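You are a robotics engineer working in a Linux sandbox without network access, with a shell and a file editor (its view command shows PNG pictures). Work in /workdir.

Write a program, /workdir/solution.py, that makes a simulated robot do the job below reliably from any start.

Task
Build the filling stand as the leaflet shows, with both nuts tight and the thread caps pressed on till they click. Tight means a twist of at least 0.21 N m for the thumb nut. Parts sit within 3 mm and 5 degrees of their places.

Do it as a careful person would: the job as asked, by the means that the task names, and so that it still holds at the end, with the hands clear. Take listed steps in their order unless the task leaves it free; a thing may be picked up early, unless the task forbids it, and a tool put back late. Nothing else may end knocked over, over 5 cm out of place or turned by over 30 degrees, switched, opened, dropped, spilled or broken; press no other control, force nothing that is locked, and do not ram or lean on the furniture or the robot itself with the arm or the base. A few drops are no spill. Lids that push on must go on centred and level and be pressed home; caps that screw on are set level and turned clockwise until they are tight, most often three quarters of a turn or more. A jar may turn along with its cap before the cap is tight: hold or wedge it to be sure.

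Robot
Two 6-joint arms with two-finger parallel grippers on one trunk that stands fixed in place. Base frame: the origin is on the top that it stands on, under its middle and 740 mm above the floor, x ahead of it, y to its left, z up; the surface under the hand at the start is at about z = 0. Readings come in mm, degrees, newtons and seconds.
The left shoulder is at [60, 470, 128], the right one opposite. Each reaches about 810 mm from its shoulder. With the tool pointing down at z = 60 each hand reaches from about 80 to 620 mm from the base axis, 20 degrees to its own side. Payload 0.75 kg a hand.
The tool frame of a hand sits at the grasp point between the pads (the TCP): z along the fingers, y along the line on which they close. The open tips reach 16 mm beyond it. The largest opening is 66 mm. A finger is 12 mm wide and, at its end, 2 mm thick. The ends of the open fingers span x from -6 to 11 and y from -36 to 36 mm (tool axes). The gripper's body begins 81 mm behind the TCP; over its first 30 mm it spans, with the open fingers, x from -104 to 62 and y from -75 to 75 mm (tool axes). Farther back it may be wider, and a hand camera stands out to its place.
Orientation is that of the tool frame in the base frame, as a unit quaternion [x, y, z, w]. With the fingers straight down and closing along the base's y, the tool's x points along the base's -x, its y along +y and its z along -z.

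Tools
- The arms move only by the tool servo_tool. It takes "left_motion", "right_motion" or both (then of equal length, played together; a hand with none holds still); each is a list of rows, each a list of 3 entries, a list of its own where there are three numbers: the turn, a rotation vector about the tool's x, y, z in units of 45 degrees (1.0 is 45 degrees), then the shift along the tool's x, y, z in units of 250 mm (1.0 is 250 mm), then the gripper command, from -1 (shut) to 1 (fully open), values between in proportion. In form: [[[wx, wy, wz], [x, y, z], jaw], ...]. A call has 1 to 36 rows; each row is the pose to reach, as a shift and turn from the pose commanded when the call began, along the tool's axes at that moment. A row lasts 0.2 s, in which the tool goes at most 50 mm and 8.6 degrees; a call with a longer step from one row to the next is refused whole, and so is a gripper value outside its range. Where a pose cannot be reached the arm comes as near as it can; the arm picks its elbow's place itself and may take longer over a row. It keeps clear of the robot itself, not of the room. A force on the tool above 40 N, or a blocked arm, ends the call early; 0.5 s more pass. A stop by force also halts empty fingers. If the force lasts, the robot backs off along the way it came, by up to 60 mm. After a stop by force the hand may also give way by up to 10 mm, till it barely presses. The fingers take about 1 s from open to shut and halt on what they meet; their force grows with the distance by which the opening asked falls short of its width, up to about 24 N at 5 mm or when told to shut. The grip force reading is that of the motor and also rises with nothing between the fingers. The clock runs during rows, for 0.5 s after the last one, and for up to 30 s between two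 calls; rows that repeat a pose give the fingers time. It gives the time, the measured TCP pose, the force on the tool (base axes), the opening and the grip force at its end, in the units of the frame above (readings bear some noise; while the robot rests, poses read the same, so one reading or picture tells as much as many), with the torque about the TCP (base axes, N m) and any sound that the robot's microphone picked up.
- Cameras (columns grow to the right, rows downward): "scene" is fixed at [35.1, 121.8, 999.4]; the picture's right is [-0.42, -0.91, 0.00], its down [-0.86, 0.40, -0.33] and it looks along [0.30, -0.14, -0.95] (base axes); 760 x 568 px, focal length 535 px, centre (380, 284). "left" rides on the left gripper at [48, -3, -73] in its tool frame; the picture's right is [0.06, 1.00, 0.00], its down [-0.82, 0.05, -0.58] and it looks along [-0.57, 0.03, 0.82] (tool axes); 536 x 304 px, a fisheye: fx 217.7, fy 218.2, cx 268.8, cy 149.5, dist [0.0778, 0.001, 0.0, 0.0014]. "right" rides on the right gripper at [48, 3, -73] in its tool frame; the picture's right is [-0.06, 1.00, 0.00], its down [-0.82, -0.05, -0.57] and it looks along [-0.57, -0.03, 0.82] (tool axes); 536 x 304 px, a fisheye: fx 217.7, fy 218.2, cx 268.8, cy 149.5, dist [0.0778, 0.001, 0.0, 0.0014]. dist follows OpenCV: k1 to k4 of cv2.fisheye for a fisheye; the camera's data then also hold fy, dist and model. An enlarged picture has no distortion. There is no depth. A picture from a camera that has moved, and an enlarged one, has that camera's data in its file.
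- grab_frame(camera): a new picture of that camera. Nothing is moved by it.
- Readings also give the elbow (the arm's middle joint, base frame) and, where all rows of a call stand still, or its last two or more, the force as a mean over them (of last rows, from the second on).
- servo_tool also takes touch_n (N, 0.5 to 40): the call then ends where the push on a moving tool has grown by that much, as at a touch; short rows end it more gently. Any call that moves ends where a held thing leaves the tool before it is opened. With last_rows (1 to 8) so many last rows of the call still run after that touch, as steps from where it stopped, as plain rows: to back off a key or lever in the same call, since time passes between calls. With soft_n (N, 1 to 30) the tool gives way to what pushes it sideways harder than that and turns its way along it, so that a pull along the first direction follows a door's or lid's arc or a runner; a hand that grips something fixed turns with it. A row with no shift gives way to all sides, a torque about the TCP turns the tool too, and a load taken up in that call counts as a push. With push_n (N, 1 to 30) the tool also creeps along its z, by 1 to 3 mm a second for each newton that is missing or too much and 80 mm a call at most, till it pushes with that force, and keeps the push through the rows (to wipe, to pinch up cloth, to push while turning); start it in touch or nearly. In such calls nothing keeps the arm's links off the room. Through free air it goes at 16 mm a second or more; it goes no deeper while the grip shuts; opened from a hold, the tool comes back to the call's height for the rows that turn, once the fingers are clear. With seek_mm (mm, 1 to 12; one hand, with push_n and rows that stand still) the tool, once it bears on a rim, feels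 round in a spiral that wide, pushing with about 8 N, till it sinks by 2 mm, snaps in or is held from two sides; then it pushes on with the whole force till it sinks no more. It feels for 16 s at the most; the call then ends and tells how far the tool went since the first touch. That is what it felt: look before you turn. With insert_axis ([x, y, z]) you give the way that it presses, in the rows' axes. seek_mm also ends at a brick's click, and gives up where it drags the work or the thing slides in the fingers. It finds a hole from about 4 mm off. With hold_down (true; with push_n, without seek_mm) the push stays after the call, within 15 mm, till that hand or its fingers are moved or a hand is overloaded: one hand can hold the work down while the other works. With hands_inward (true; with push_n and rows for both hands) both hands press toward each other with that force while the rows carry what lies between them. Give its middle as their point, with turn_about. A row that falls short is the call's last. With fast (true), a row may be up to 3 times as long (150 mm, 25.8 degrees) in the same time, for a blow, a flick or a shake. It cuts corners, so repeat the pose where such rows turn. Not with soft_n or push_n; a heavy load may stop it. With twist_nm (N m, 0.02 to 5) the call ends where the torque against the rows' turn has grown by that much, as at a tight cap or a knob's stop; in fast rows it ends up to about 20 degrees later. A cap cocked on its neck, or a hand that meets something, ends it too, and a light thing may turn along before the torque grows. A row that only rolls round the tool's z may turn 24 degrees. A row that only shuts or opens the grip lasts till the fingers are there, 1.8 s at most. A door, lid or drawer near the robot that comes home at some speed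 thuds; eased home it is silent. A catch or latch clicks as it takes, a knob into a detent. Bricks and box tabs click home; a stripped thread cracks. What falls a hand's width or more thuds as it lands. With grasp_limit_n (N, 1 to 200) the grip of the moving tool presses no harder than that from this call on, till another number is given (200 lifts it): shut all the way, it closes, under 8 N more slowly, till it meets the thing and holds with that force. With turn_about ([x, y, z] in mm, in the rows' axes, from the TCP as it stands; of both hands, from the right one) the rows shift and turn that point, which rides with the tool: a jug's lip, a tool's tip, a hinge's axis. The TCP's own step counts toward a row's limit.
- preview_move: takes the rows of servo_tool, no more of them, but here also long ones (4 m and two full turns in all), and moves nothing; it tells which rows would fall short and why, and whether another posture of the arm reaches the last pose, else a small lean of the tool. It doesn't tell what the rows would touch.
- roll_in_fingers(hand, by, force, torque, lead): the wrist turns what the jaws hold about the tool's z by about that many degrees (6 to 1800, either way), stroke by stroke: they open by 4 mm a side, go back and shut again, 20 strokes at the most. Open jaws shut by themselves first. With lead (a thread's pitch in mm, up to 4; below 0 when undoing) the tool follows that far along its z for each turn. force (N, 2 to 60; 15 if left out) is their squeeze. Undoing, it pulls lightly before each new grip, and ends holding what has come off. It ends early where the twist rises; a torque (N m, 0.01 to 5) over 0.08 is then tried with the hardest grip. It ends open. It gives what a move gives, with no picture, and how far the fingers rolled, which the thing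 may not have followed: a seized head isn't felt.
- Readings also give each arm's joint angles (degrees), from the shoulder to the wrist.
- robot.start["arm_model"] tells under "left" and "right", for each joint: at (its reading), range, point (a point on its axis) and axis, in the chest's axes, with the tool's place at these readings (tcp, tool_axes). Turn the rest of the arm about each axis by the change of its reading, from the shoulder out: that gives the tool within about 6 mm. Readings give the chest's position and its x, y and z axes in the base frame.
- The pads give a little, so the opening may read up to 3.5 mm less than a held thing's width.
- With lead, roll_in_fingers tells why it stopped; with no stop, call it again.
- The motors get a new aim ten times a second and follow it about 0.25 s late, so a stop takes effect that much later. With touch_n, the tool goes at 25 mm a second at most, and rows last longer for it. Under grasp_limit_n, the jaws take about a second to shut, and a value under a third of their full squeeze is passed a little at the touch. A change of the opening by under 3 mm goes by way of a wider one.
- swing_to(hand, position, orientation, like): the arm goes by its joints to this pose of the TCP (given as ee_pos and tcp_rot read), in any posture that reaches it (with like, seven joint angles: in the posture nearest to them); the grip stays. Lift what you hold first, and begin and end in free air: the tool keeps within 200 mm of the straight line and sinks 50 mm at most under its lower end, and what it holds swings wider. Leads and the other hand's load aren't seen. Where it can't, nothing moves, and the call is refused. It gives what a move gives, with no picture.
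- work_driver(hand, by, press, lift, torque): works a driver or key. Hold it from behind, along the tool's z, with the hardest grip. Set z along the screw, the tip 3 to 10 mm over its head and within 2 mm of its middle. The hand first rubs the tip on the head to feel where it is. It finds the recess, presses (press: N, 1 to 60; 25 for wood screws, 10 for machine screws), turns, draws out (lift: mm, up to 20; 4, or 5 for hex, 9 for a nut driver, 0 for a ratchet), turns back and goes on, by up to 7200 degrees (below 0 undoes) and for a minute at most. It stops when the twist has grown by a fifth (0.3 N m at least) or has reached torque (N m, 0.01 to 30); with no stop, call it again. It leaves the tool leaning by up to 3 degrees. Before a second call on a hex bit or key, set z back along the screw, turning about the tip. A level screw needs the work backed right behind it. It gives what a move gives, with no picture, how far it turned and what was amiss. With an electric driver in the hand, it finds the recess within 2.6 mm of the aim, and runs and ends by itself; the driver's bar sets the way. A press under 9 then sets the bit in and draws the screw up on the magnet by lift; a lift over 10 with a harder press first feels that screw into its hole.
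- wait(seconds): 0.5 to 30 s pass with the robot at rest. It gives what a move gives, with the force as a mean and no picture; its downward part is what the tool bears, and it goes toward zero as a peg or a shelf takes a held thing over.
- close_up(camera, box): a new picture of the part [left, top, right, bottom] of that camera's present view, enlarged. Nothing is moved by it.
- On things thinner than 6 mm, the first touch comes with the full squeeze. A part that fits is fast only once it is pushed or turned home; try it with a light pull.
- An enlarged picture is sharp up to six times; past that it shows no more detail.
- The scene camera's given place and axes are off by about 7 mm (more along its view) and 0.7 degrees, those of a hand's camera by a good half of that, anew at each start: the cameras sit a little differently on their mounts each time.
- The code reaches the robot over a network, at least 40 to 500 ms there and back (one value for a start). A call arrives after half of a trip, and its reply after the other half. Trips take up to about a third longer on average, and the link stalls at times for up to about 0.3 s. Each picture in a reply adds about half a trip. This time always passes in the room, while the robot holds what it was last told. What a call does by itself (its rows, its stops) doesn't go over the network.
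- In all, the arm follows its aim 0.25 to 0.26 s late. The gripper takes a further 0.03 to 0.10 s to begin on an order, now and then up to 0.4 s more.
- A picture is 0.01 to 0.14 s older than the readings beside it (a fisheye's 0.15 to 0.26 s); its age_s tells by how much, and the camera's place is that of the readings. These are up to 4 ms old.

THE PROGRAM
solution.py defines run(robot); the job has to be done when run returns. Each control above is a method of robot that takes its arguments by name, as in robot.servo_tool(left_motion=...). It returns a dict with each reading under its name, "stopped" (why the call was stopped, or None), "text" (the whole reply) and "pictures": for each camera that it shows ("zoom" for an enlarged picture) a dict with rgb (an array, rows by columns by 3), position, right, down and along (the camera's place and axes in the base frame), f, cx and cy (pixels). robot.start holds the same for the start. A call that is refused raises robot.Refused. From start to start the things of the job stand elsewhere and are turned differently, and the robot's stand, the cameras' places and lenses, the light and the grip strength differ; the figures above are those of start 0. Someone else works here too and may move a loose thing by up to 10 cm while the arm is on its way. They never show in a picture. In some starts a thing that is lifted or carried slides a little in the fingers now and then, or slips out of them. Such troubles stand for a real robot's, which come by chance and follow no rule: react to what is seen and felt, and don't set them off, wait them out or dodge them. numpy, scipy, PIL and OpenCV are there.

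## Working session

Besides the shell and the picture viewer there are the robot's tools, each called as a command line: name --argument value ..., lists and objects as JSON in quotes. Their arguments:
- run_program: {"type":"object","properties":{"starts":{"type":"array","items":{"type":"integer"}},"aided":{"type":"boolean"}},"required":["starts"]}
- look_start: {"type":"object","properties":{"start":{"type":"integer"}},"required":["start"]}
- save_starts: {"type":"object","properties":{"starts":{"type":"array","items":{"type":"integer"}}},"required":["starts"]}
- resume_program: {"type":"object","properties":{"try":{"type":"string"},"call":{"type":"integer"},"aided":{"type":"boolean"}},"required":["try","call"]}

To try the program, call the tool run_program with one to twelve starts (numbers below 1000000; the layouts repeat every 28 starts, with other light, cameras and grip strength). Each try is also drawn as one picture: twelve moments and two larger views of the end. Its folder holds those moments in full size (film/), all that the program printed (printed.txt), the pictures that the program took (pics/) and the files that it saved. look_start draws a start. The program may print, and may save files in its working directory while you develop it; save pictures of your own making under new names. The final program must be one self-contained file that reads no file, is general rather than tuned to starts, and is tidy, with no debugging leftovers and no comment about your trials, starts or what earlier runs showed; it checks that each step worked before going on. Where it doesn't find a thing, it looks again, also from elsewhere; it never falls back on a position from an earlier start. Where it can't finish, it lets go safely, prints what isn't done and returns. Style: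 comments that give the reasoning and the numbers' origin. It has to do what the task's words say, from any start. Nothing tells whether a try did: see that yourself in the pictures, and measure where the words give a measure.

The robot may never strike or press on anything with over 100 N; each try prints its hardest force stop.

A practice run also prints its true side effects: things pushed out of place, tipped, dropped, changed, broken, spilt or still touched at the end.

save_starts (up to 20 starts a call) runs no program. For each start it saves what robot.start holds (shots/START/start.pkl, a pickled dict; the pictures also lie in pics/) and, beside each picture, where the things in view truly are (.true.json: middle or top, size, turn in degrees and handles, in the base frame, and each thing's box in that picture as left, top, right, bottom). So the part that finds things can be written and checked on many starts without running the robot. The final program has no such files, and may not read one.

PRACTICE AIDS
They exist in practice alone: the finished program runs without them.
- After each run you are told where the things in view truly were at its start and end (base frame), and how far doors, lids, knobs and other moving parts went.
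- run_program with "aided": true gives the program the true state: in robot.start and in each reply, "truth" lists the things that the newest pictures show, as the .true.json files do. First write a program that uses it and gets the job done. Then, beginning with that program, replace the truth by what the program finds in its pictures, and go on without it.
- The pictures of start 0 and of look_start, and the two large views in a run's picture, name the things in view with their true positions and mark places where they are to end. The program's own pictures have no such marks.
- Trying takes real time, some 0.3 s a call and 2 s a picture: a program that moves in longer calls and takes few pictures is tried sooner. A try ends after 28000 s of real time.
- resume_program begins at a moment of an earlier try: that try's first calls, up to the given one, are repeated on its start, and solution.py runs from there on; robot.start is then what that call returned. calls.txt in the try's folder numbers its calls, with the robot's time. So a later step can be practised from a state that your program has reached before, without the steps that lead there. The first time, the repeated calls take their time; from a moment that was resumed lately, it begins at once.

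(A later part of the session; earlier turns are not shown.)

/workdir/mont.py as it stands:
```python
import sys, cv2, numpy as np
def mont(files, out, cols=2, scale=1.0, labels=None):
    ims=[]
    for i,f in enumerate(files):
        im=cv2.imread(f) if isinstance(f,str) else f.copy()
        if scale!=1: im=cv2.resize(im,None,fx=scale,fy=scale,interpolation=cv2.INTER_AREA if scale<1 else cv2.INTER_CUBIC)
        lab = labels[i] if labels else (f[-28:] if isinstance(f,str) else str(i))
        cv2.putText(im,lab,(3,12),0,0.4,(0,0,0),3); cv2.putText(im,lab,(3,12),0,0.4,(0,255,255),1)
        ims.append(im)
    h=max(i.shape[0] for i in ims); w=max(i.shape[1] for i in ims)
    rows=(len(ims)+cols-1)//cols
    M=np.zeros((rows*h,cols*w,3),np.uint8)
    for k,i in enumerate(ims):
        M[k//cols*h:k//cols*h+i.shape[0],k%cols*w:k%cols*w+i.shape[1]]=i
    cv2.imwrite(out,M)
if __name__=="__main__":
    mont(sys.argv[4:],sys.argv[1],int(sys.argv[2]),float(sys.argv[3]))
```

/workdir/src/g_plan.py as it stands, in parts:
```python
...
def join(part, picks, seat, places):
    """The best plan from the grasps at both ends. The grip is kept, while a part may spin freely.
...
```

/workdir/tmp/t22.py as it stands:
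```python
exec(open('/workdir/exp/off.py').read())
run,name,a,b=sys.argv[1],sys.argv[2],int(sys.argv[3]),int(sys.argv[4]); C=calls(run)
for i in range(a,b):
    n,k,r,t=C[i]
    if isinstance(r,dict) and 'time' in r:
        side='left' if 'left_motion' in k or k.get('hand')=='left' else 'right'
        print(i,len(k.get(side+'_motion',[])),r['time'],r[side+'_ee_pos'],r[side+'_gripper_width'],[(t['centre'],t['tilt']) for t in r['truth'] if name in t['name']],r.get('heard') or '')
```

run_program --starts '[0,1,2,3,4,6,8,15]' --aided true

```text
start 0: the program ran to its end; ended at 1556 s after 902 calls; force stops 0; side effects: none; picture: runs/015_start0/film.png
truly, at the start (base frame, mm): stand base middle [298.0, -110.0, 111.0], turned -87.0 degrees; drip tray middle [408.0, -90.0, 11.0], turned -89.0 degrees; uncapped bottle middle [293.0, -457.0, 77.0], turned 155.0 degrees; filling funnel middle [346.0, 107.0, 41.0], turned -92.0 degrees; funnel rail middle [509.0, -115.0, 18.0], turned -90.0 degrees; uncapped bottle middle [565.0, -418.0, 77.0], turned 100.0 degrees; filling funnel middle [569.0, 166.0, 39.0], turned 108.0 degrees; strainer middle [381.0, -407.0, 9.0], turned -13.0 degrees; strainer middle [220.0, -371.0, 9.0], turned 31.0 degrees; uncapped bottle middle [341.0, -316.0, 77.0], turned -21.0 degrees; filling funnel middle [258.0, 109.0, 41.0], turned -92.0 degrees; funnel lid middle [360.0, 232.0, 13.0], turned -72.0 degrees; funnel lid middle [477.0, 231.0, 13.0], turned 98.0 degrees; spacer middle [148.0, 143.0, 25.0], turned 77.0 degrees; strainer middle [138.0, -105.0, 9.0], turned 10.0 degrees; spacer middle [470.0, -297.0, 25.0], turned 140.0 degrees
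truly, at the end (base frame, mm): stand base middle [298.0, -110.0, 111.0], turned -87.0 degrees; drip tray middle [297.0, -110.0, 25.0], turned -87.0 degrees; uncapped bottle middle [297.0, -111.0, 95.0], turned -157.0 degrees; filling funnel middle [295.0, -41.0, 199.0], turned 2.0 degrees; funnel rail middle [298.0, -109.0, 188.0], turned -87.0 degrees; uncapped bottle middle [300.0, -179.0, 95.0], turned 148.0 degrees; filling funnel middle [297.0, -108.0, 199.0], turned 110.0 degrees; strainer middle [298.0, -108.0, 227.0], turned 19.0 degrees; strainer middle [303.0, -176.0, 227.0], turned 49.0 degrees; uncapped bottle middle [293.0, -43.0, 95.0], turned 12.0 degrees; filling funnel middle [302.0, -176.0, 199.0], turned -57.0 degrees; funnel lid middle [302.0, -176.0, 244.0], turned -130.0 degrees; funnel lid middle [294.0, -40.0, 244.0], turned 100.0 degrees; spacer middle [290.0, 18.0, 159.0], turned 103.0 degrees; strainer middle [295.0, -40.0, 227.0], turned 43.0 degrees; spacer middle [304.0, -237.0, 159.0], turned 114.0 degrees
The filling stand is built.
real 2997 s, cpu 103 s, 902 calls, 297 MB

start 1: the program ran to its end; ended at 1456 s after 872 calls; force stops 0; side effects: none; picture: runs/015_start1/film.png
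truly, at the start (base frame, mm): stand base middle [327.0, -172.0, 111.0], turned -93.0 degrees; drip tray middle [433.0, -169.0, 11.0], turned -90.0 degrees; uncapped bottle middle [154.0, -125.0, 77.0], turned -167.0 degrees; filling funnel middle [177.0, 64.0, 39.0], turned 90.0 degrees; funnel rail middle [506.0, -144.0, 18.0], turned -89.0 degrees; uncapped bottle middle [338.0, -463.0, 77.0], turned 125.0 degrees; filling funnel middle [551.0, 120.0, 39.0], turned -151.0 degrees; strainer middle [455.0, -428.0, 9.0], turned 157.0 degrees; strainer middle [596.0, -515.0, 9.0], turned -41.0 degrees; uncapped bottle middle [434.0, -341.0, 77.0], turned -85.0 degrees; filling funnel middle [404.0, 125.0, 39.0], turned -174.0 degrees; funnel lid middle [196.0, -35.0, 13.0], turned -10.0 degrees; funnel lid middle [55.0, 114.0, 13.0], turned -25.0 degrees; spacer middle [220.0, -148.0, 25.0], turned -153.0 degrees; strainer middle [114.0, -314.0, 9.0], turned -131.0 degrees; spacer middle [252.0, -388.0, 25.0], turned 109.0 degrees
truly, at the end (base frame, mm): stand base middle [327.0, -172.0, 111.0], turned -93.0 degrees; drip tray middle [327.0, -172.0, 25.0], turned -93.0 degrees; uncapped bottle middle [321.0, -242.0, 95.0], turned 158.0 degrees; filling funnel middle [331.0, -102.0, 199.0], turned 70.0 degrees; funnel rail middle [328.0, -171.0, 188.0], turned -94.0 degrees; uncapped bottle middle [325.0, -173.0, 95.0], turned 166.0 degrees; filling funnel middle [327.0, -170.0, 199.0], turned -95.0 degrees; uncapped bottle middle [330.0, -106.0, 95.0], turned -43.0 degrees; filling funnel middle [323.0, -238.0, 199.0], turned -178.0 degrees; funnel lid middle [323.0, -238.0, 244.0], turned -42.0 degrees; funnel lid middle [331.0, -101.0, 244.0], turned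 137.0 degrees; spacer middle [334.0, -44.0, 159.0], turned -148.0 degrees; spacer middle [319.0, -299.0, 159.0], turned 121.0 degrees; funnel lid middle [326.0, -169.0, 244.0], turned -125.0 degrees; thumb nut middle [335.0, -44.0, 200.0], turned 93.0 degrees; thread cap middle [335.0, -44.0, 220.0], turned 115.0 degrees
The filling stand is built.
real 2923 s, cpu 98 s, 872 calls, 297 MB

start 2: the program ran to its end; ended at 1615 s after 978 calls; force stops 0; side effects: none; picture: runs/015_start2/film.png
truly, at the start (base frame, mm): stand base middle [325.0, -102.0, 111.0], turned -88.0 degrees; drip tray middle [428.0, -115.0, 11.0], turned -90.0 degrees; uncapped bottle middle [62.0, -130.0, 77.0], turned -69.0 degrees; filling funnel middle [485.0, 151.0, 39.0], turned -103.0 degrees; funnel rail middle [499.0, -107.0, 18.0], turned -91.0 degrees; uncapped bottle middle [123.0, -266.0, 77.0], turned 26.0 degrees; filling funnel middle [216.0, -73.0, 39.0], turned 95.0 degrees; strainer middle [322.0, -423.0, 9.0], turned 54.0 degrees; strainer middle [260.0, -331.0, 9.0], turned -141.0 degrees; uncapped bottle middle [418.0, -364.0, 77.0], turned -74.0 degrees; filling funnel middle [208.0, 15.0, 39.0], turned 85.0 degrees; funnel lid middle [374.0, 204.0, 13.0], turned 91.0 degrees; funnel lid middle [102.0, 102.0, 13.0], turned -129.0 degrees; spacer middle [198.0, -273.0, 25.0], turned 60.0 degrees; strainer middle [408.0, -463.0, 9.0], turned -52.0 degrees; spacer middle [202.0, -205.0, 25.0], turned -60.0 degrees
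truly, at the end (base frame, mm): stand base middle [325.0, -102.0, 111.0], turned -88.0 degrees; drip tray middle [325.0, -102.0, 25.0], turned -88.0 degrees; uncapped bottle middle [324.0, -102.0, 95.0], turned -96.0 degrees; filling funnel middle [321.0, -34.0, 199.0], turned -84.0 degrees; funnel rail middle [325.0, -102.0, 188.0], turned -88.0 degrees; uncapped bottle middle [322.0, -35.0, 95.0], turned 15.0 degrees; filling funnel middle [324.0, -101.0, 199.0], turned 8.0 degrees; strainer middle [325.0, -101.0, 227.0], turned 71.0 degrees; strainer middle [322.0, -34.0, 227.0], turned -166.0 degrees; uncapped bottle middle [328.0, -171.0, 95.0], turned -40.0 degrees; filling funnel middle [328.0, -169.0, 199.0], turned 74.0 degrees; funnel lid middle [328.0, -168.0, 244.0], turned 35.0 degrees; funnel lid middle [320.0, -34.0, 244.0], turned 160.0 degrees; spacer middle [330.0, -230.0, 159.0], turned 48.0 degrees; strainer middle [328.0, -168.0, 227.0], turned -79.0 degrees; spacer middle [319.0, 26.0, 159.0], turned 97.0 degrees
The filling stand is built.
real 3106 s, cpu 98 s, 978 calls, 297 MB

start 3: the program ran to its end; ended at 1702 s after 1019 calls; force stops 1, the hardest at 40 N; side effects: none; picture: runs/015_start3/film.png
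truly, at the start (base frame, mm): stand base middle [318.0, -115.0, 111.0], turned -90.0 degrees; drip tray middle [420.0, -138.0, 11.0], turned -91.0 degrees; uncapped bottle middle [357.0, -396.0, 77.0], turned -133.0 degrees; filling funnel middle [114.0, -146.0, 39.0], turned 178.0 degrees; funnel rail middle [502.0, -123.0, 18.0], turned -91.0 degrees; uncapped bottle middle [111.0, -293.0, 77.0], turned -121.0 degrees; filling funnel middle [444.0, 98.0, 41.0], turned -94.0 degrees; strainer middle [462.0, -341.0, 9.0], turned -81.0 degrees; strainer middle [579.0, -451.0, 9.0], turned -154.0 degrees; uncapped bottle middle [336.0, -311.0, 77.0], turned -21.0 degrees; filling funnel middle [138.0, -66.0, 39.0], turned 87.0 degrees; funnel lid middle [324.0, 231.0, 13.0], turned -71.0 degrees; funnel lid middle [605.0, 125.0, 13.0], turned 147.0 degrees; spacer middle [98.0, 46.0, 25.0], turned -141.0 degrees; strainer middle [396.0, -474.0, 9.0], turned -167.0 degrees; spacer middle [185.0, -233.0, 25.0], turned 123.0 degrees
truly, at the end (base frame, mm): stand base middle [319.0, -115.0, 111.0], turned -91.0 degrees; drip tray middle [319.0, -115.0, 25.0], turned -91.0 degrees; uncapped bottle middle [317.0, -117.0, 95.0], turned -86.0 degrees; filling funnel middle [320.0, -47.0, 199.0], turned 165.0 degrees; funnel rail middle [319.0, -114.0, 188.0], turned -91.0 degrees; uncapped bottle middle [317.0, -184.0, 95.0], turned -151.0 degrees; filling funnel middle [320.0, -113.0, 199.0], turned -35.0 degrees; strainer middle [320.0, -47.0, 227.0], turned -6.0 degrees; uncapped bottle middle [317.0, -49.0, 95.0], turned -21.0 degrees; filling funnel middle [319.0, -181.0, 199.0], turned 73.0 degrees; funnel lid middle [319.0, -180.0, 244.0], turned -101.0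 degrees; funnel lid middle [320.0, -47.0, 244.0], turned 133.0 degrees; spacer middle [321.0, 13.0, 159.0], turned -66.0 degrees; strainer middle [321.0, -180.0, 227.0], turned 163.0 degrees; spacer middle [318.0, -243.0, 159.0], turned 109.0 degrees; funnel lid middle [320.0, -113.0, 244.0], turned 61.0 degrees
nut: the left arm was stopped: it fell short
cap: the cap is not where it was
lid: the right arm was stopped: stopped in row 3 (right hand): the force on the tool passed its limit at 40 N (the readings are from after the stop); the commanded pose is now the measured one
The filling stand is built.
real 3295 s, cpu 122 s, 1019 calls, 299 MB

start 4: the program ran to its end; ended at 1712 s after 960 calls; force stops 0; side effects: none; picture: runs/015_start4/film.png
truly, at the start (base frame, mm): stand base middle [333.0, -106.0, 111.0], turned -89.0 degrees; drip tray middle [428.0, -115.0, 11.0], turned -90.0 degrees; uncapped bottle middle [267.0, -489.0, 77.0], turned 89.0 degrees; filling funnel middle [296.0, 147.0, 39.0], turned 3.0 degrees; funnel rail middle [501.0, -104.0, 18.0], turned -90.0 degrees; uncapped bottle middle [207.0, -297.0, 77.0], turned 112.0 degrees; filling funnel middle [432.0, 148.0, 39.0], turned -91.0 degrees; strainer middle [546.0, -397.0, 9.0], turned -54.0 degrees; strainer middle [285.0, -317.0, 9.0], turned 99.0 degrees; uncapped bottle middle [378.0, -332.0, 77.0], turned -145.0 degrees; filling funnel middle [139.0, -93.0, 39.0], turned 99.0 degrees; funnel lid middle [139.0, 212.0, 13.0], turned 38.0 degrees; funnel lid middle [533.0, 180.0, 13.0], turned 159.0 degrees; spacer middle [170.0, -15.0, 25.0], turned -23.0 degrees; strainer middle [383.0, -448.0, 9.0], turned 158.0 degrees; spacer middle [140.0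, -369.0, 25.0], turned -104.0 degrees
truly, at the end (base frame, mm): stand base middle [333.0, -106.0, 111.0], turned -89.0 degrees; drip tray middle [333.0, -107.0, 25.0], turned -89.0 degrees; uncapped bottle middle [332.0, -176.0, 95.0], turned 60.0 degrees; filling funnel middle [332.0, -40.0, 199.0], turned 19.0 degrees; funnel rail middle [332.0, -107.0, 188.0], turned -89.0 degrees; uncapped bottle middle [331.0, -41.0, 95.0], turned 113.0 degrees; filling funnel middle [333.0, -106.0, 199.0], turned -33.0 degrees; strainer middle [333.0, -105.0, 227.0], turned 54.0 degrees; uncapped bottle middle [332.0, -109.0, 95.0], turned -115.0 degrees; filling funnel middle [334.0, -174.0, 199.0], turned 83.0 degrees; funnel lid middle [335.0, -174.0, 244.0], turned -7.0 degrees; funnel lid middle [332.0, -40.0, 244.0], turned 174.0 degrees; spacer middle [335.0, -234.0, 159.0], turned -53.0 degrees; strainer middle [334.0, -174.0, 227.0], turned 143.0 degrees; funnel lid middle [332.0, -106.0, 244.0], turned 109.0 degrees; thumb nut middle [331.0, 22.0, 200.0], turned -9.0 degrees
cap: the cap doesn't show in the fingers
The filling stand is built.
real 3300 s, cpu 101 s, 960 calls, 301 MB

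start 6: the program ran to its end; ended at 1615 s after 1104 calls; force stops 1, the hardest at 40 N; side effects: fill cap is still touched; picture: runs/015_start6/film.png
truly, at the start (base frame, mm): stand base middle [314.0, -179.0, 111.0], turned -93.0 degrees; drip tray middle [430.0, -172.0, 11.0], turned -93.0 degrees; uncapped bottle middle [217.0, -522.0, 77.0], turned 110.0 degrees; filling funnel middle [257.0, 138.0, 39.0], turned 0.0 degrees; funnel rail middle [509.0, -165.0, 18.0], turned -90.0 degrees; uncapped bottle middle [436.0, -496.0, 77.0], turned 32.0 degrees; filling funnel middle [505.0, 48.0, 22.0], turned 62.0 degrees; strainer middle [456.0, -371.0, 9.0], turned 146.0 degrees; strainer middle [153.0, -272.0, 9.0], turned -3.0 degrees; uncapped bottle middle [187.0, -372.0, 77.0], turned 45.0 degrees; filling funnel middle [260.0, 47.0, 41.0], turned -90.0 degrees; funnel lid middle [599.0, 133.0, 13.0], turned -155.0 degrees; funnel lid middle [387.0, 176.0, 13.0], turned 144.0 degrees; spacer middle [88.0, -142.0, 25.0], turned 39.0 degrees; strainer middle [553.0, -533.0, 9.0], turned 141.0 degrees; spacer middle [300.0, -406.0, 25.0], turned -51.0 degrees
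truly, at the end (base frame, mm): stand base middle [314.0, -178.0, 111.0], turned -93.0 degrees; drip tray middle [313.0, -178.0, 25.0], turned -93.0 degrees; uncapped bottle middle [308.0, -249.0, 95.0], turned 167.0 degrees; filling funnel middle [257.0, 138.0, 39.0], turned 0.0 degrees; funnel rail middle [314.0, -179.0, 188.0], turned -93.0 degrees; uncapped bottle middle [402.0, -182.0, 38.0], turned 83.0 degrees; filling funnel middle [505.0, 48.0, 22.0], turned 62.0 degrees; strainer middle [456.0, -371.0, 9.0], turned 146.0 degrees; strainer middle [153.0, -272.0, 9.0], turned -3.0 degrees; uncapped bottle middle [315.0, -113.0, 95.0], turned 58.0 degrees; filling funnel middle [260.0, 47.0, 41.0], turned -90.0 degrees; funnel lid middle [599.0, 133.0, 13.0], turned -155.0 degrees; funnel lid middle [387.0, 176.0, 13.0], turned 144.0 degrees; strainer middle [553.0, -533.0, 9.0], turned 141.0 degrees; spacer middle [307.0, -307.0, 159.0], turned -26.0 degrees; funnel lid middle [113.0, 44.0, 13.0], turned -78.0 degrees
bottle: the bottle does not go in
WATCHDOG real-time limit of the development build
real 3300 s, cpu 111 s, 1104 calls, 371 MB

start 8: the program ran to its end; ended at 1656 s after 931 calls; force stops 2, the hardest at 40 N; side effects: none; picture: runs/015_start8/film.png
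truly, at the start (base frame, mm): stand base middle [318.0, -115.0, 111.0], turned -90.0 degrees; drip tray middle [419.0, -99.0, 11.0], turned -90.0 degrees; uncapped bottle middle [217.0, -326.0, 77.0], turned 116.0 degrees; filling funnel middle [243.0, 147.0, 39.0], turned 92.0 degrees; funnel rail middle [500.0, -131.0, 18.0], turned -91.0 degrees; uncapped bottle middle [141.0, -199.0, 77.0], turned -123.0 degrees; filling funnel middle [506.0, 102.0, 19.0], turned 111.0 degrees; strainer middle [590.0, -373.0, 9.0], turned 112.0 degrees; strainer middle [314.0, -516.0, 9.0], turned 163.0 degrees; uncapped bottle middle [407.0, -354.0, 77.0], turned 149.0 degrees; filling funnel middle [93.0, 101.0, 39.0], turned 129.0 degrees; funnel lid middle [123.0, -82.0, 13.0], turned -39.0 degrees; funnel lid middle [507.0, 269.0, 13.0], turned 4.0 degrees; spacer middle [374.0, 232.0, 25.0], turned 140.0 degrees; strainer middle [304.0, -347.0, 9.0], turned -84.0 degrees; spacer middle [513.0, -356.0, 25.0], turned -124.0 degrees
truly, at the end (base frame, mm): stand base middle [318.0, -115.0, 111.0], turned -90.0 degrees; drip tray middle [318.0, -114.0, 25.0], turned -90.0 degrees; uncapped bottle middle [316.0, -116.0, 95.0], turned 132.0 degrees; filling funnel middle [319.0, -46.0, 199.0], turned 76.0 degrees; funnel rail middle [318.0, -114.0, 188.0], turned -90.0 degrees; uncapped bottle middle [318.0, -46.0, 95.0], turned -137.0 degrees; filling funnel middle [318.0, -113.0, 199.0], turned 107.0 degrees; uncapped bottle middle [317.0, -184.0, 95.0], turned 164.0 degrees; filling funnel middle [319.0, -181.0, 199.0], turned -156.0 degrees; funnel lid middle [319.0, -181.0, 244.0], turned -85.0 degrees; funnel lid middle [319.0, -46.0, 244.0], turned -85.0 degrees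; spacer middle [318.0, 14.0, 159.0], turned 154.0 degrees; strainer middle [319.0, -113.0, 227.0], turned 8.0 degrees; spacer middle [318.0, -243.0, 159.0], turned -70.0 degrees; funnel lid middle [319.0, -112.0, 244.0], turned -130.0 degrees; thumb nut middle [318.0, -243.0, 200.0], turned -93.0 degrees
nut: the left arm was stopped: stopped in row 32 (left hand): the force on the tool passed its limit at 40 N (the readings are from after the stop); the commanded pose is now the measured one
The filling stand is built.
real 3141 s, cpu 104 s, 931 calls, 371 MB

start 15: the program ran to its end; ended at 1653 s after 864 calls; force stops 0; side effects: none; picture: runs/015_start15/film.png
truly, at the start (base frame, mm): stand base middle [281.0, -103.0, 111.0], turned -96.0 degrees; drip tray middle [404.0, -100.0, 11.0], turned -83.0 degrees; uncapped bottle middle [115.0, -177.0, 77.0], turned -23.0 degrees; filling funnel middle [103.0, 15.0, 39.0], turned 19.0 degrees; funnel rail middle [509.0, -115.0, 18.0], turned -90.0 degrees; uncapped bottle middle [240.0, -303.0, 26.0], turned -2.0 degrees; filling funnel middle [505.0, 74.0, 22.0], turned -18.0 degrees; strainer middle [357.0, -468.0, 9.0], turned -60.0 degrees; strainer middle [342.0, -368.0, 9.0], turned -34.0 degrees; uncapped bottle middle [436.0, -320.0, 77.0], turned 3.0 degrees; filling funnel middle [233.0, 232.0, 39.0], turned 19.0 degrees; funnel lid middle [354.0, 203.0, 13.0], turned -97.0 degrees; funnel lid middle [408.0, 287.0, 13.0], turned -77.0 degrees; spacer middle [423.0, 186.0, 25.0], turned 128.0 degrees; strainer middle [476.0, -454.0, 9.0], turned -106.0 degrees; spacer middle [151.0, -238.0, 25.0], turned -179.0 degrees
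truly, at the end (base frame, mm): stand base middle [281.0, -103.0, 111.0], turned -96.0 degrees; drip tray middle [280.0, -104.0, 25.0], turned -96.0 degrees; uncapped bottle middle [278.0, -106.0, 95.0], turned -48.0 degrees; filling funnel middle [289.0, -34.0, 199.0], turned 42.0 degrees; funnel rail middle [281.0, -103.0, 188.0], turned -96.0 degrees; uncapped bottle middle [287.0, -34.0, 95.0], turned 57.0 degrees; filling funnel middle [280.0, -104.0, 199.0], turned 3.0 degrees; strainer middle [357.0, -468.0, 9.0], turned -60.0 degrees; strainer middle [289.0, -34.0, 227.0], turned 35.0 degrees; uncapped bottle middle [271.0, -174.0, 95.0], turned 44.0 degrees; filling funnel middle [273.0, -171.0, 199.0], turned 28.0 degrees; funnel lid middle [354.0, 203.0, 13.0], turned -97.0 degrees; funnel lid middle [408.0, 287.0, 13.0], turned -77.0 degrees; spacer middle [294.0, 24.0, 159.0], turned 106.0 degrees; strainer middle [476.0, -454.0, 9.0], turned -106.0 degrees; spacer middle [267.0, -231.0, 159.0], turned 158.0 degrees
WATCHDOG real-time limit of the development build
real 3307 s, cpu 106 s, 864 calls, 450 MB
```

View /workdir/runs/015_start0/film.png

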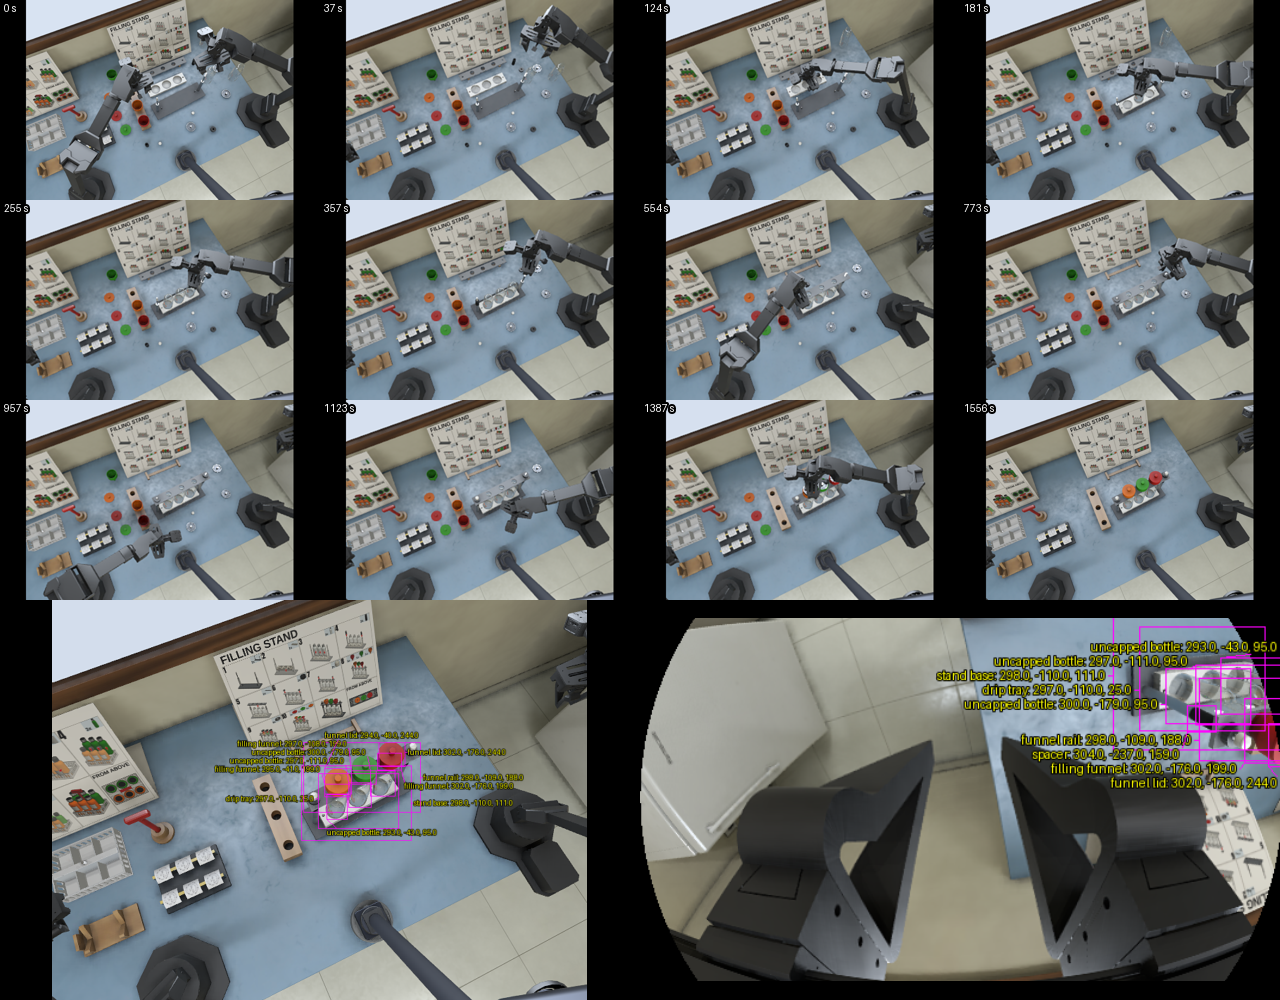

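```bash
cd /workdir; for s in 0 1 2 3 4 6 8 15; do echo s$s $(grep -E "stroke from|TIGHT|wrench" runs/015_start$s/trace.txt | python3 -c "
import sys,re
o=[];w=[]
for l in sys.stdin:
    p=l.split()
    if p[1]=='wrench': w.append(p[2])
    elif p[1]=='stroke': o.append(p[3]+('[%d:%s]'%(len(w),' '.join(x[1:] for x in w[-5:])) if w and float(max(w,key=float))>.2 else '[%d]'%len(w) if w else '')+('w'+p[9] if float(p[9])<25 else '')); w=[]
    else: o.append('|' if p[1]=='TIGHTEN' else 'OK')
print(' '.join(o))"); done
```

```text
s0 | 8.2 7.3 6.4 5.5 4.4 3.4 2.4[20] 1.5[17:.26 .32 .30 .35 .40] OK | 7.6 6.5 5.8 4.9 3.9 2.7[21] 1.8[24] 0.9[18:.18 .32 .32 .37 .38] OK
s1 | 7.8 6.0[19] 5.4[23] 4.4 3.6 2.6[14] 1.5[23] 0.7[14:.24 .32 .32 .37 .38] OK | 7.9 6.8 5.6 4.8 3.5 2.3[20] 1.3[23] 0.2[17:.27 .30 .33 .37 .44] OK
s2 | 7.6 7.0 6.1[20] 5.2[20] 4.3[23] 3.4[22] 2.6[20] 1.8[17:.23 .28 .37 .36 .40] OK | 7.5 6.3 5.4[22] 4.1 3.1[20] 2.0[24] 0.8[24] 0.0[16:.21 .31 .33 .35 .43] OK
s3 | 8.1 | 7.0 7.0 5.9[18] 4.6 3.7[20] 2.7[16] 1.5[19:.19 .30 .37 .31 .41] OK | 7.0 6.4 5.4 4.6 3.2[2] 2.1[25] 1.2[26] 0.3[19:.25 .35 .35 .37 .40] OK
s4 | 7.5 6.8 5.8 4.9 4.0 3.1[3] 2.1[24] 1.1[16:.30 .32 .32 .35 .39] OK | 7.2 6.5 5.5 4.4 3.5 2.6[15] 1.6[24] 0.6[19:.12 .29 .28 .41 .41] OK
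s6 | 8.0[6] 5.0 4.9 3.9[23] 3.0[23] 1.9[25] 1.1[3]w17.1 0.8[25] -0.0[5]w17.8 -0.1[9:.20 .21 .19 .39 .44] OK | 7.1 6.2[21] 5.1[18] 4.2 3.0[4] 2.0[24] 1.2[24] 0.2[17:.24 .34 .37 .36 .36] OK
s8 | 7.4[16] 6.8 5.7[18] 5.0 3.7 2.5[20] 0.2[25] -0.1[16:.18 .17 .22 .39 .45] OK | 7.2 6.2 5.1[18] 4.0 3.1[3] 2.0[23] 1.0[24] 0.0[16:.29 .27 .32 .36 .43] OK
s15 | 20.9 7.1 6.4 5.4[7] 4.1 3.0[22] 2.0[24] 1.0[23] -0.0[14:.20 .25 .24 .38 .41] OK | 7.4 6.4 5.4[16] 4.4[5] 3.1[7] 2.2[24] 1.1[25] 0.3[17:.29 .33 .32 .36 .39] OK
```

```bash
cd /workdir; awk '$1>=95 && $1<=330' runs/015_start6/trace.txt | cut -c1-150 | head -90
```

```text
  97    settle [-0.1 -1.7 11.2] -> [ 1.7  1.5 11.3] 3
 109    sink 15.3 -> 12.6 rel [-3.7 -2.6 22.1] 12
 111    fit bottle held hand b33 b84 t95 moved [-1.5  0.8 -3.7 -0.  -1.2  0. ]
 112    fit bottle held scene b49 b83 t51 moved [ 0.1  0.4 -0.1  0.2 -0.   0.1]
 119    settle [-0.5 -0.4  9.3] -> [ 1.8  1.3 10.8] 6
 130    sink 14.8 -> 7.9 rel [-2.6 -1.6 17.4] 11
 131    !! stopped in row 2 (right hand): it sank and bears again, or is held from two sides; the commanded pose is now the measured one None w 24.1
 138    sink 9.5 -> 9.0 rel [-1.9 -2.6  9.3] 6
 140    fit bottle held hand b39 b78 t89 moved [ 4.5  3.4 -0.1  1.2 -1.9 -0.1] [ 1.4 -1.3 -0.   0.  -0.   0.3]
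 141    fit bottle held scene b54 b70 t59 moved [-8.3 -4.4  0.2 -2.2  3.4  0.1] [-0.5  1.   0.   0.   0.  -0.1]
 144    settle [-0.7 -0.6  9.7] -> [1.2 1.7 9.8] 2
 151    sink 13.8 -> -0.0 rel [ 0.4 -0.4  9.5] 7
 157    sink 9.2 -> 8.2 rel [-2.7 -2.   8.5] 6
 158 TROUBLE the bottle does not go in
 161    fit bottle held hand b38 b67 t90 moved [ 3.  -3.2  1.6 -1.9 -1.4  0.1] [-1.   0.4  0.   0.   0.   0. ]
 172    settle [-0.6 -0.1  9.5] -> [1.5 0.9 9.5] 10
 183    sink 13.5 -> 0.3 rel [ 0.2 -0.2  9.8] 11
 187    sink 9.5 -> 9.1 rel [-0.4 -0.3  9.4] 4
 189    fit bottle held hand b37 b61 t83 moved [-0.9  0.5  0.5  0.2  0.1 -0. ]
 190    fit bottle held scene b50 b73 t54 moved [-0.   0.2 -0.1  0.1  0.   1.4]
 199    settle [ 0.3 -1.   9.7] -> [1.8 2.  9.6] 8
 211    sink 13.6 -> 4.8 rel [ 0.1 -0.2 14.3] 12
 213    fit bottle held hand b43 b61 t86 moved [-0.6  0.3  0.8 -0.   0.7 -0.5]
 214    fit bottle held scene b53 b75 t50 moved [-0.1 -0.2  0.1 -0.1 -0.  -0.4]
 216    settle [-0.   0.2 10.7] -> [ 1.3  1.7 10.4] 1
 224    sink 14.4 -> 5.5 rel [-0.3  0.7 15. ] 8
 225    !! stopped in row 2 (right hand): it sank and bears again, or is held from two sides; the commanded pose is now the measured one None w 23.7
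 251    sink 8.9 -> -0.6 rel [ 2.1 -2.1 -0.3] 25
 254    fit bottle seated hand b13 b71 t86 moved [0. 0. 0. 0. 0. 0.]
 255    fit bottle seated scene b12 b69 t51 moved [0. 0. 0. 0. 0. 0.]
 255 PLACED bottle seated True sure False fast False [0. 0. 0. 0. 0. 0.]
 292    fit base loose scene b66 t79 moved [ 0. -0.  0.  0.  0. -0.]
 292    fit base loose scene b65 t79 moved [ 0. -0.  0.  0.  0. -0.]
 292 SURVEY 22 missing [] cpu 15 [ 54. 137.  32.] []
 292 PICK bottle [ 220. -521.    0.] right cost 0.0 lean 0 to [ 311. -244.   18.]
 295    fit bottle loose hand b68 moved [ 0.4  0.8  0.2  0.   0.  -0. ]
 296    settle [-0.6  0.6  1.3] -> [-0.6  0.6  1.3] 0
 297    grip 24.6
 300    fit bottle held hand b68 b65 t88 moved [-0.4 -0.7 -0.4 -0.4  0.3 -0. ]
 308    settle [-1.2 -2.5  8.7] -> [2.  2.1 8.8] 7
 315    sink 12.8 -> -0.5 rel [ 2.4 -0.3  9. ] 7
 320    sink 8.7 -> -0.3 rel [ 4.4 -1.  -0. ] 5
 323    fit bottle seated hand b40 b60 t89 moved [ 0.2 -0.1  0.1 -0.1 -0.   0. ]
 323 PLACED bottle seated True sure True fast False [0. 0. 0. 0. 0. 0.]
 323 PICK bottle [ 188. -369.    1.] right cost 0.0 lean 0 to [ 317. -108.   18.]
 325    fit bottle loose hand b64 moved [ 0.4  0.5  0.1 -0.   0.  -0. ]
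 327    settle [-0.3 -0.1  2.6] -> [ 0.3 -0.6  1. ] 1
 328    grip 23.6
```

```bash
cd /workdir; export OMP_NUM_THREADS=1; awk '$1>=66 && $1<=97' runs/015_start6/trace.txt | cut -c1-150; python3 tmp/t22.py runs/015_start6 bottle 75 256 | python3 -c "
import sys,re
last=None
for l in sys.stdin:
    m=re.match(r'(\d+) (\d+) \S+ (\[.*?\]) (\S+) (\[.*\]) ?(.*)',l); b=[x for x in eval(m[5]) if abs(x[0][1]+180)<60 and x[0][0]>250]
    if int(m[1]) in (78,80,83,90,96,97,100,103,109,119,125,130,131,138,144,151,157,172,183,187,199,211,216,224,225,228,231,234,237,240,243,246,249,251,252,253): print(m[1],m[3],m[4],b,m[6])"; rm -f /tmp/m.png; python3 mont.py /tmp/m.png 3 0.9 $(ls runs/015_start6/ov_0{07,08,09,11,16,21}*bottle.jpg 2>/dev/null | head -6)
```

```text
  66    fit tray seated hand t77 b97 moved [ 0.   0.4  1.1  0.1  0.4 -0.1]
  67    fit tray seated scene t94 b68 moved [-0.9  0.4 -1.   2.5  1.5  0.2]
  67 PLACED tray seated True sure True fast False [0. 0. 0. 0. 0. 0.]
  67 PICK bottle [ 438. -492.    0.] right cost 0.0 lean 0 to [ 315. -176.   18.]
  69    fit bottle loose hand b67 moved [ 0.4 -0.2  0.2  0.   0.1 -0. ]
  70    settle [ 0.1 -0.8  1.8] -> [ 0.1 -0.8  1.8] 0
  71    grip 23.6
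  74    fit bottle held hand b37 b78 t96 moved [ 5.8 -1.   0.3 -0.3 -2.1 -0. ]
  80    settle [ 0.3 -1.3  9.5] -> [1.5 1.9 9.8] 5
  85    sink 13.8 -> -0.5 rel [ 0.7 -0.6  9. ] 5
  90    sink 8.7 -> 7.0 rel [-0.5 -2.   7.3] 5
  92    fit bottle held hand b30 b86 t96 moved [ 2.9 -3.2  0.4 -1.1 -0.8  0. ]
  93    fit bottle held scene b69 b79 t50 moved [ 7.5 -1.2  0.4 -0.3 -2.9 -0. ]
  97    settle [-0.1 -1.7 11.2] -> [ 1.7  1.5 11.3] 3
78 [318.7, -168.0, 198.3] 23.7 [([315.0, -177.0, 112.0], 2)] 
80 [318.9, -169.1, 198.6] 23.7 [([315.0, -179.0, 112.0], 2)] 
83 [321.4, -167.8, 190.0] 23.7 [([317.0, -178.0, 103.0], 3)] 
90 [323.6, -166.5, 182.1] 23.7 [([317.0, -178.0, 96.0], 4)] 
96 [318.0, -169.7, 198.9] 23.7 [([309.0, -182.0, 113.0], 5)] 
97 [318.0, -169.6, 199.0] 23.7 [([309.0, -181.0, 113.0], 5)] 
100 [318.8, -168.6, 197.6] 23.7 [([309.0, -181.0, 112.0], 6)] 
103 [320.2, -168.7, 197.1] 23.7 [([310.0, -181.0, 112.0], 6)] 
109 [320.6, -168.6, 196.4] 23.7 [([310.0, -181.0, 111.0], 7)] 
119 [320.6, -165.8, 202.2] 23.7 [([309.0, -180.0, 117.0], 7)] 
125 [322.6, -164.6, 195.7] 23.7 [([310.0, -179.0, 112.0], 8)] 
130 [323.2, -163.8, 195.1] 23.7 [([310.0, -179.0, 111.0], 9)] 
131 [324.3, -168.1, 187.3] 24.1 [([311.0, -181.0, 111.0], 9)] 
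138 [324.7, -166.4, 187.0] 24.0 [([313.0, -180.0, 111.0], 9)] 
144 [319.5, -167.8, 201.6] 24.0 [([309.0, -179.0, 125.0], 7)] 
151 [322.6, -165.7, 187.3] 24.0 [([310.0, -179.0, 111.0], 9)] 
157 [324.8, -164.5, 186.4] 24.0 [([312.0, -179.0, 110.0], 10)] 
172 [322.4, -167.3, 199.5] 24.0 [([309.0, -180.0, 124.0], 10)] 
183 [324.5, -164.6, 185.8] 23.7 [([309.0, -180.0, 111.0], 12)] 
187 [324.9, -164.2, 185.5] 23.7 [([309.0, -180.0, 111.0], 12)] 
199 [323.2, -167.2, 199.2] 23.7 [([312.0, -178.0, 119.0], 7)] 
211 [324.2, -166.2, 190.0] 23.7 [([311.0, -179.0, 111.0], 9)] 
216 [322.3, -167.7, 199.3] 23.7 [([310.0, -178.0, 120.0], 8)] 
224 [323.1, -166.2, 190.0] 23.7 [([309.0, -178.0, 111.0], 9)] 
225 [324.2, -168.7, 184.2] 23.7 [([310.0, -179.0, 111.0], 10)] 
228 [323.6, -167.6, 184.0] 23.7 [([310.0, -178.0, 111.0], 10)] 
231 [325.5, -167.5, 183.4] 23.7 [([311.0, -178.0, 110.0], 10)] 
234 [325.1, -168.2, 181.9] 23.8 [([311.0, -179.0, 110.0], 10)] 
237 [325.8, -167.8, 181.8] 23.8 [([311.0, -178.0, 110.0], 11)] 
240 [325.3, -168.3, 181.2] 23.8 [([311.0, -179.0, 110.0], 10)] 
243 [326.6, -167.6, 178.8] 24.0 [([312.0, -178.0, 110.0], 11)] 
246 [324.8, -167.9, 179.0] 23.9 [([311.0, -178.0, 110.0], 10)] 
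249 [327.3, -167.4, 176.6] 24.0 [([313.0, -178.0, 110.0], 11)] 
251 [326.6, -167.8, 174.4] 24.0 [([312.0, -178.0, 110.0], 11)] 
252 [325.6, -167.5, 173.9] 40.0 [([316.0, -180.0, 109.0], 12)] 
253 [324.7, -168.3, 232.5] 40.0 [([396.0, -182.0, 40.0], 111)] 
```

View /tmp/m.png

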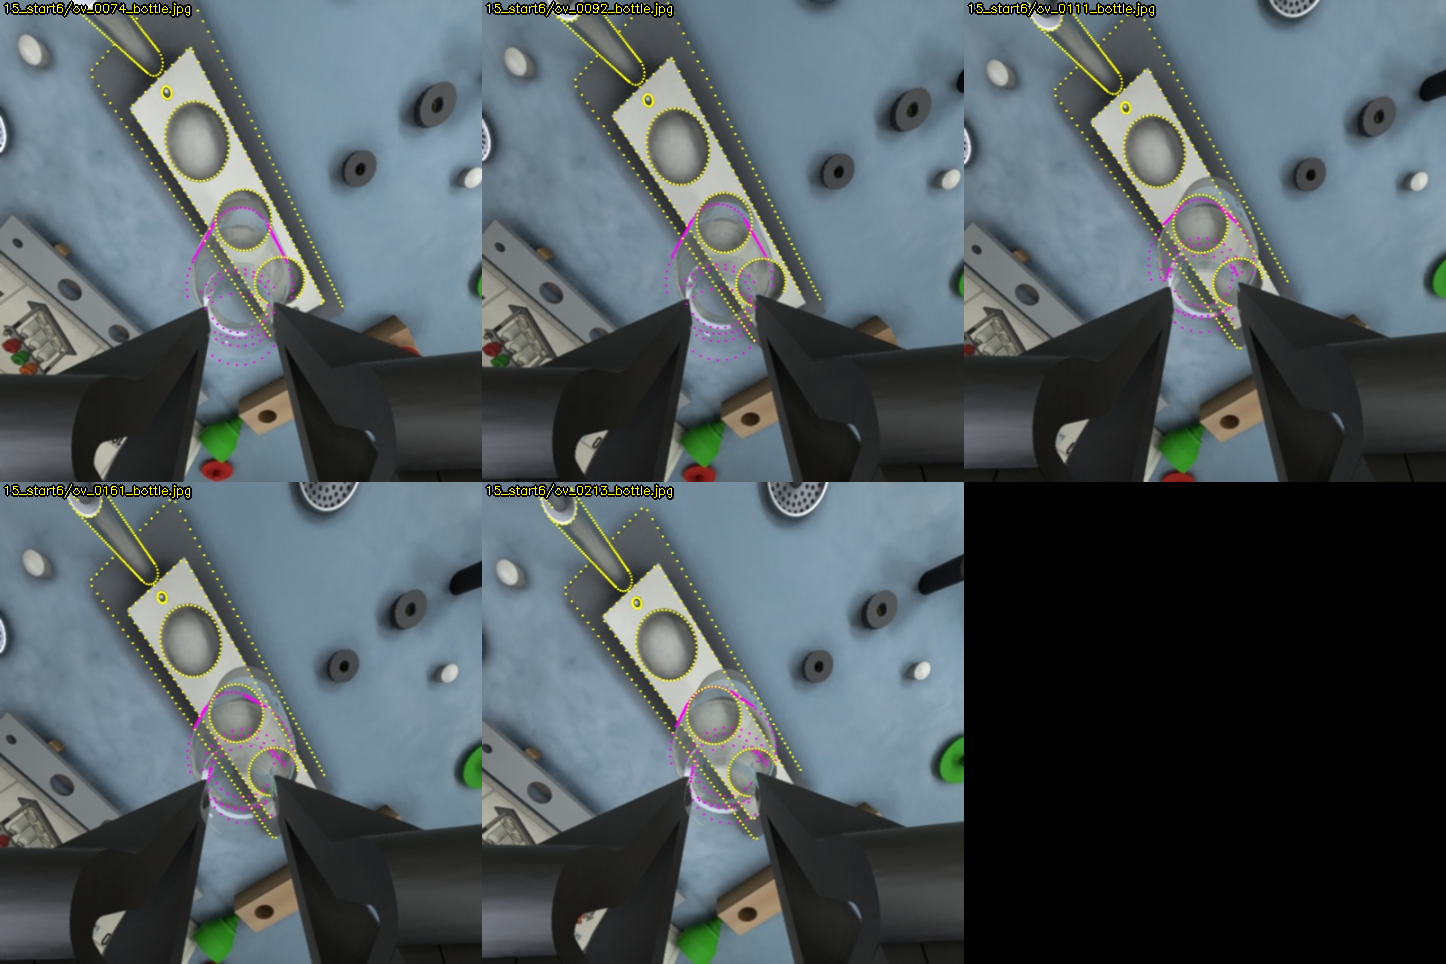

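```bash
cd /workdir; ls; ls runs | tail -20; wc -l src/*; cat build.sh; df -h /workdir | tail -1
```

```text
__pycache__
build.sh
exp
mont.py
pics
runs
shots
solution.py
src
start0
tmp
013_start3
013_start4
013_start6
013_start7
014_start0
014_start1
014_start11
014_start2
014_start3
014_start4
014_start6
014_start7
015_start0
015_start1
015_start15
015_start2
015_start3
015_start4
015_start6
015_start8
   82 src/a_geometry.py
  186 src/b_arm.py
  160 src/c_shapes.py
   70 src/d_view.py
  285 src/e_world.py
  244 src/f_find.py
  255 src/g_plan.py
  284 src/h_hands.py
  214 src/i_job.py
 1780 total
#!/bin/bash
# ./build.sh LIMIT [extra files]: dev build; ./build.sh final: the plain program
cd /workdir
if [ "$1" = final ]; then cat src/*.py > solution.py; else L=$1; shift; (cat src/*.py "$@"; echo "DOG_LIMIT=$L"; cat exp/dog.py) > solution.py; fi
python3 -m py_compile solution.py && wc -l solution.py
/dev/vda        252G  4.7G   77G   6% /
```

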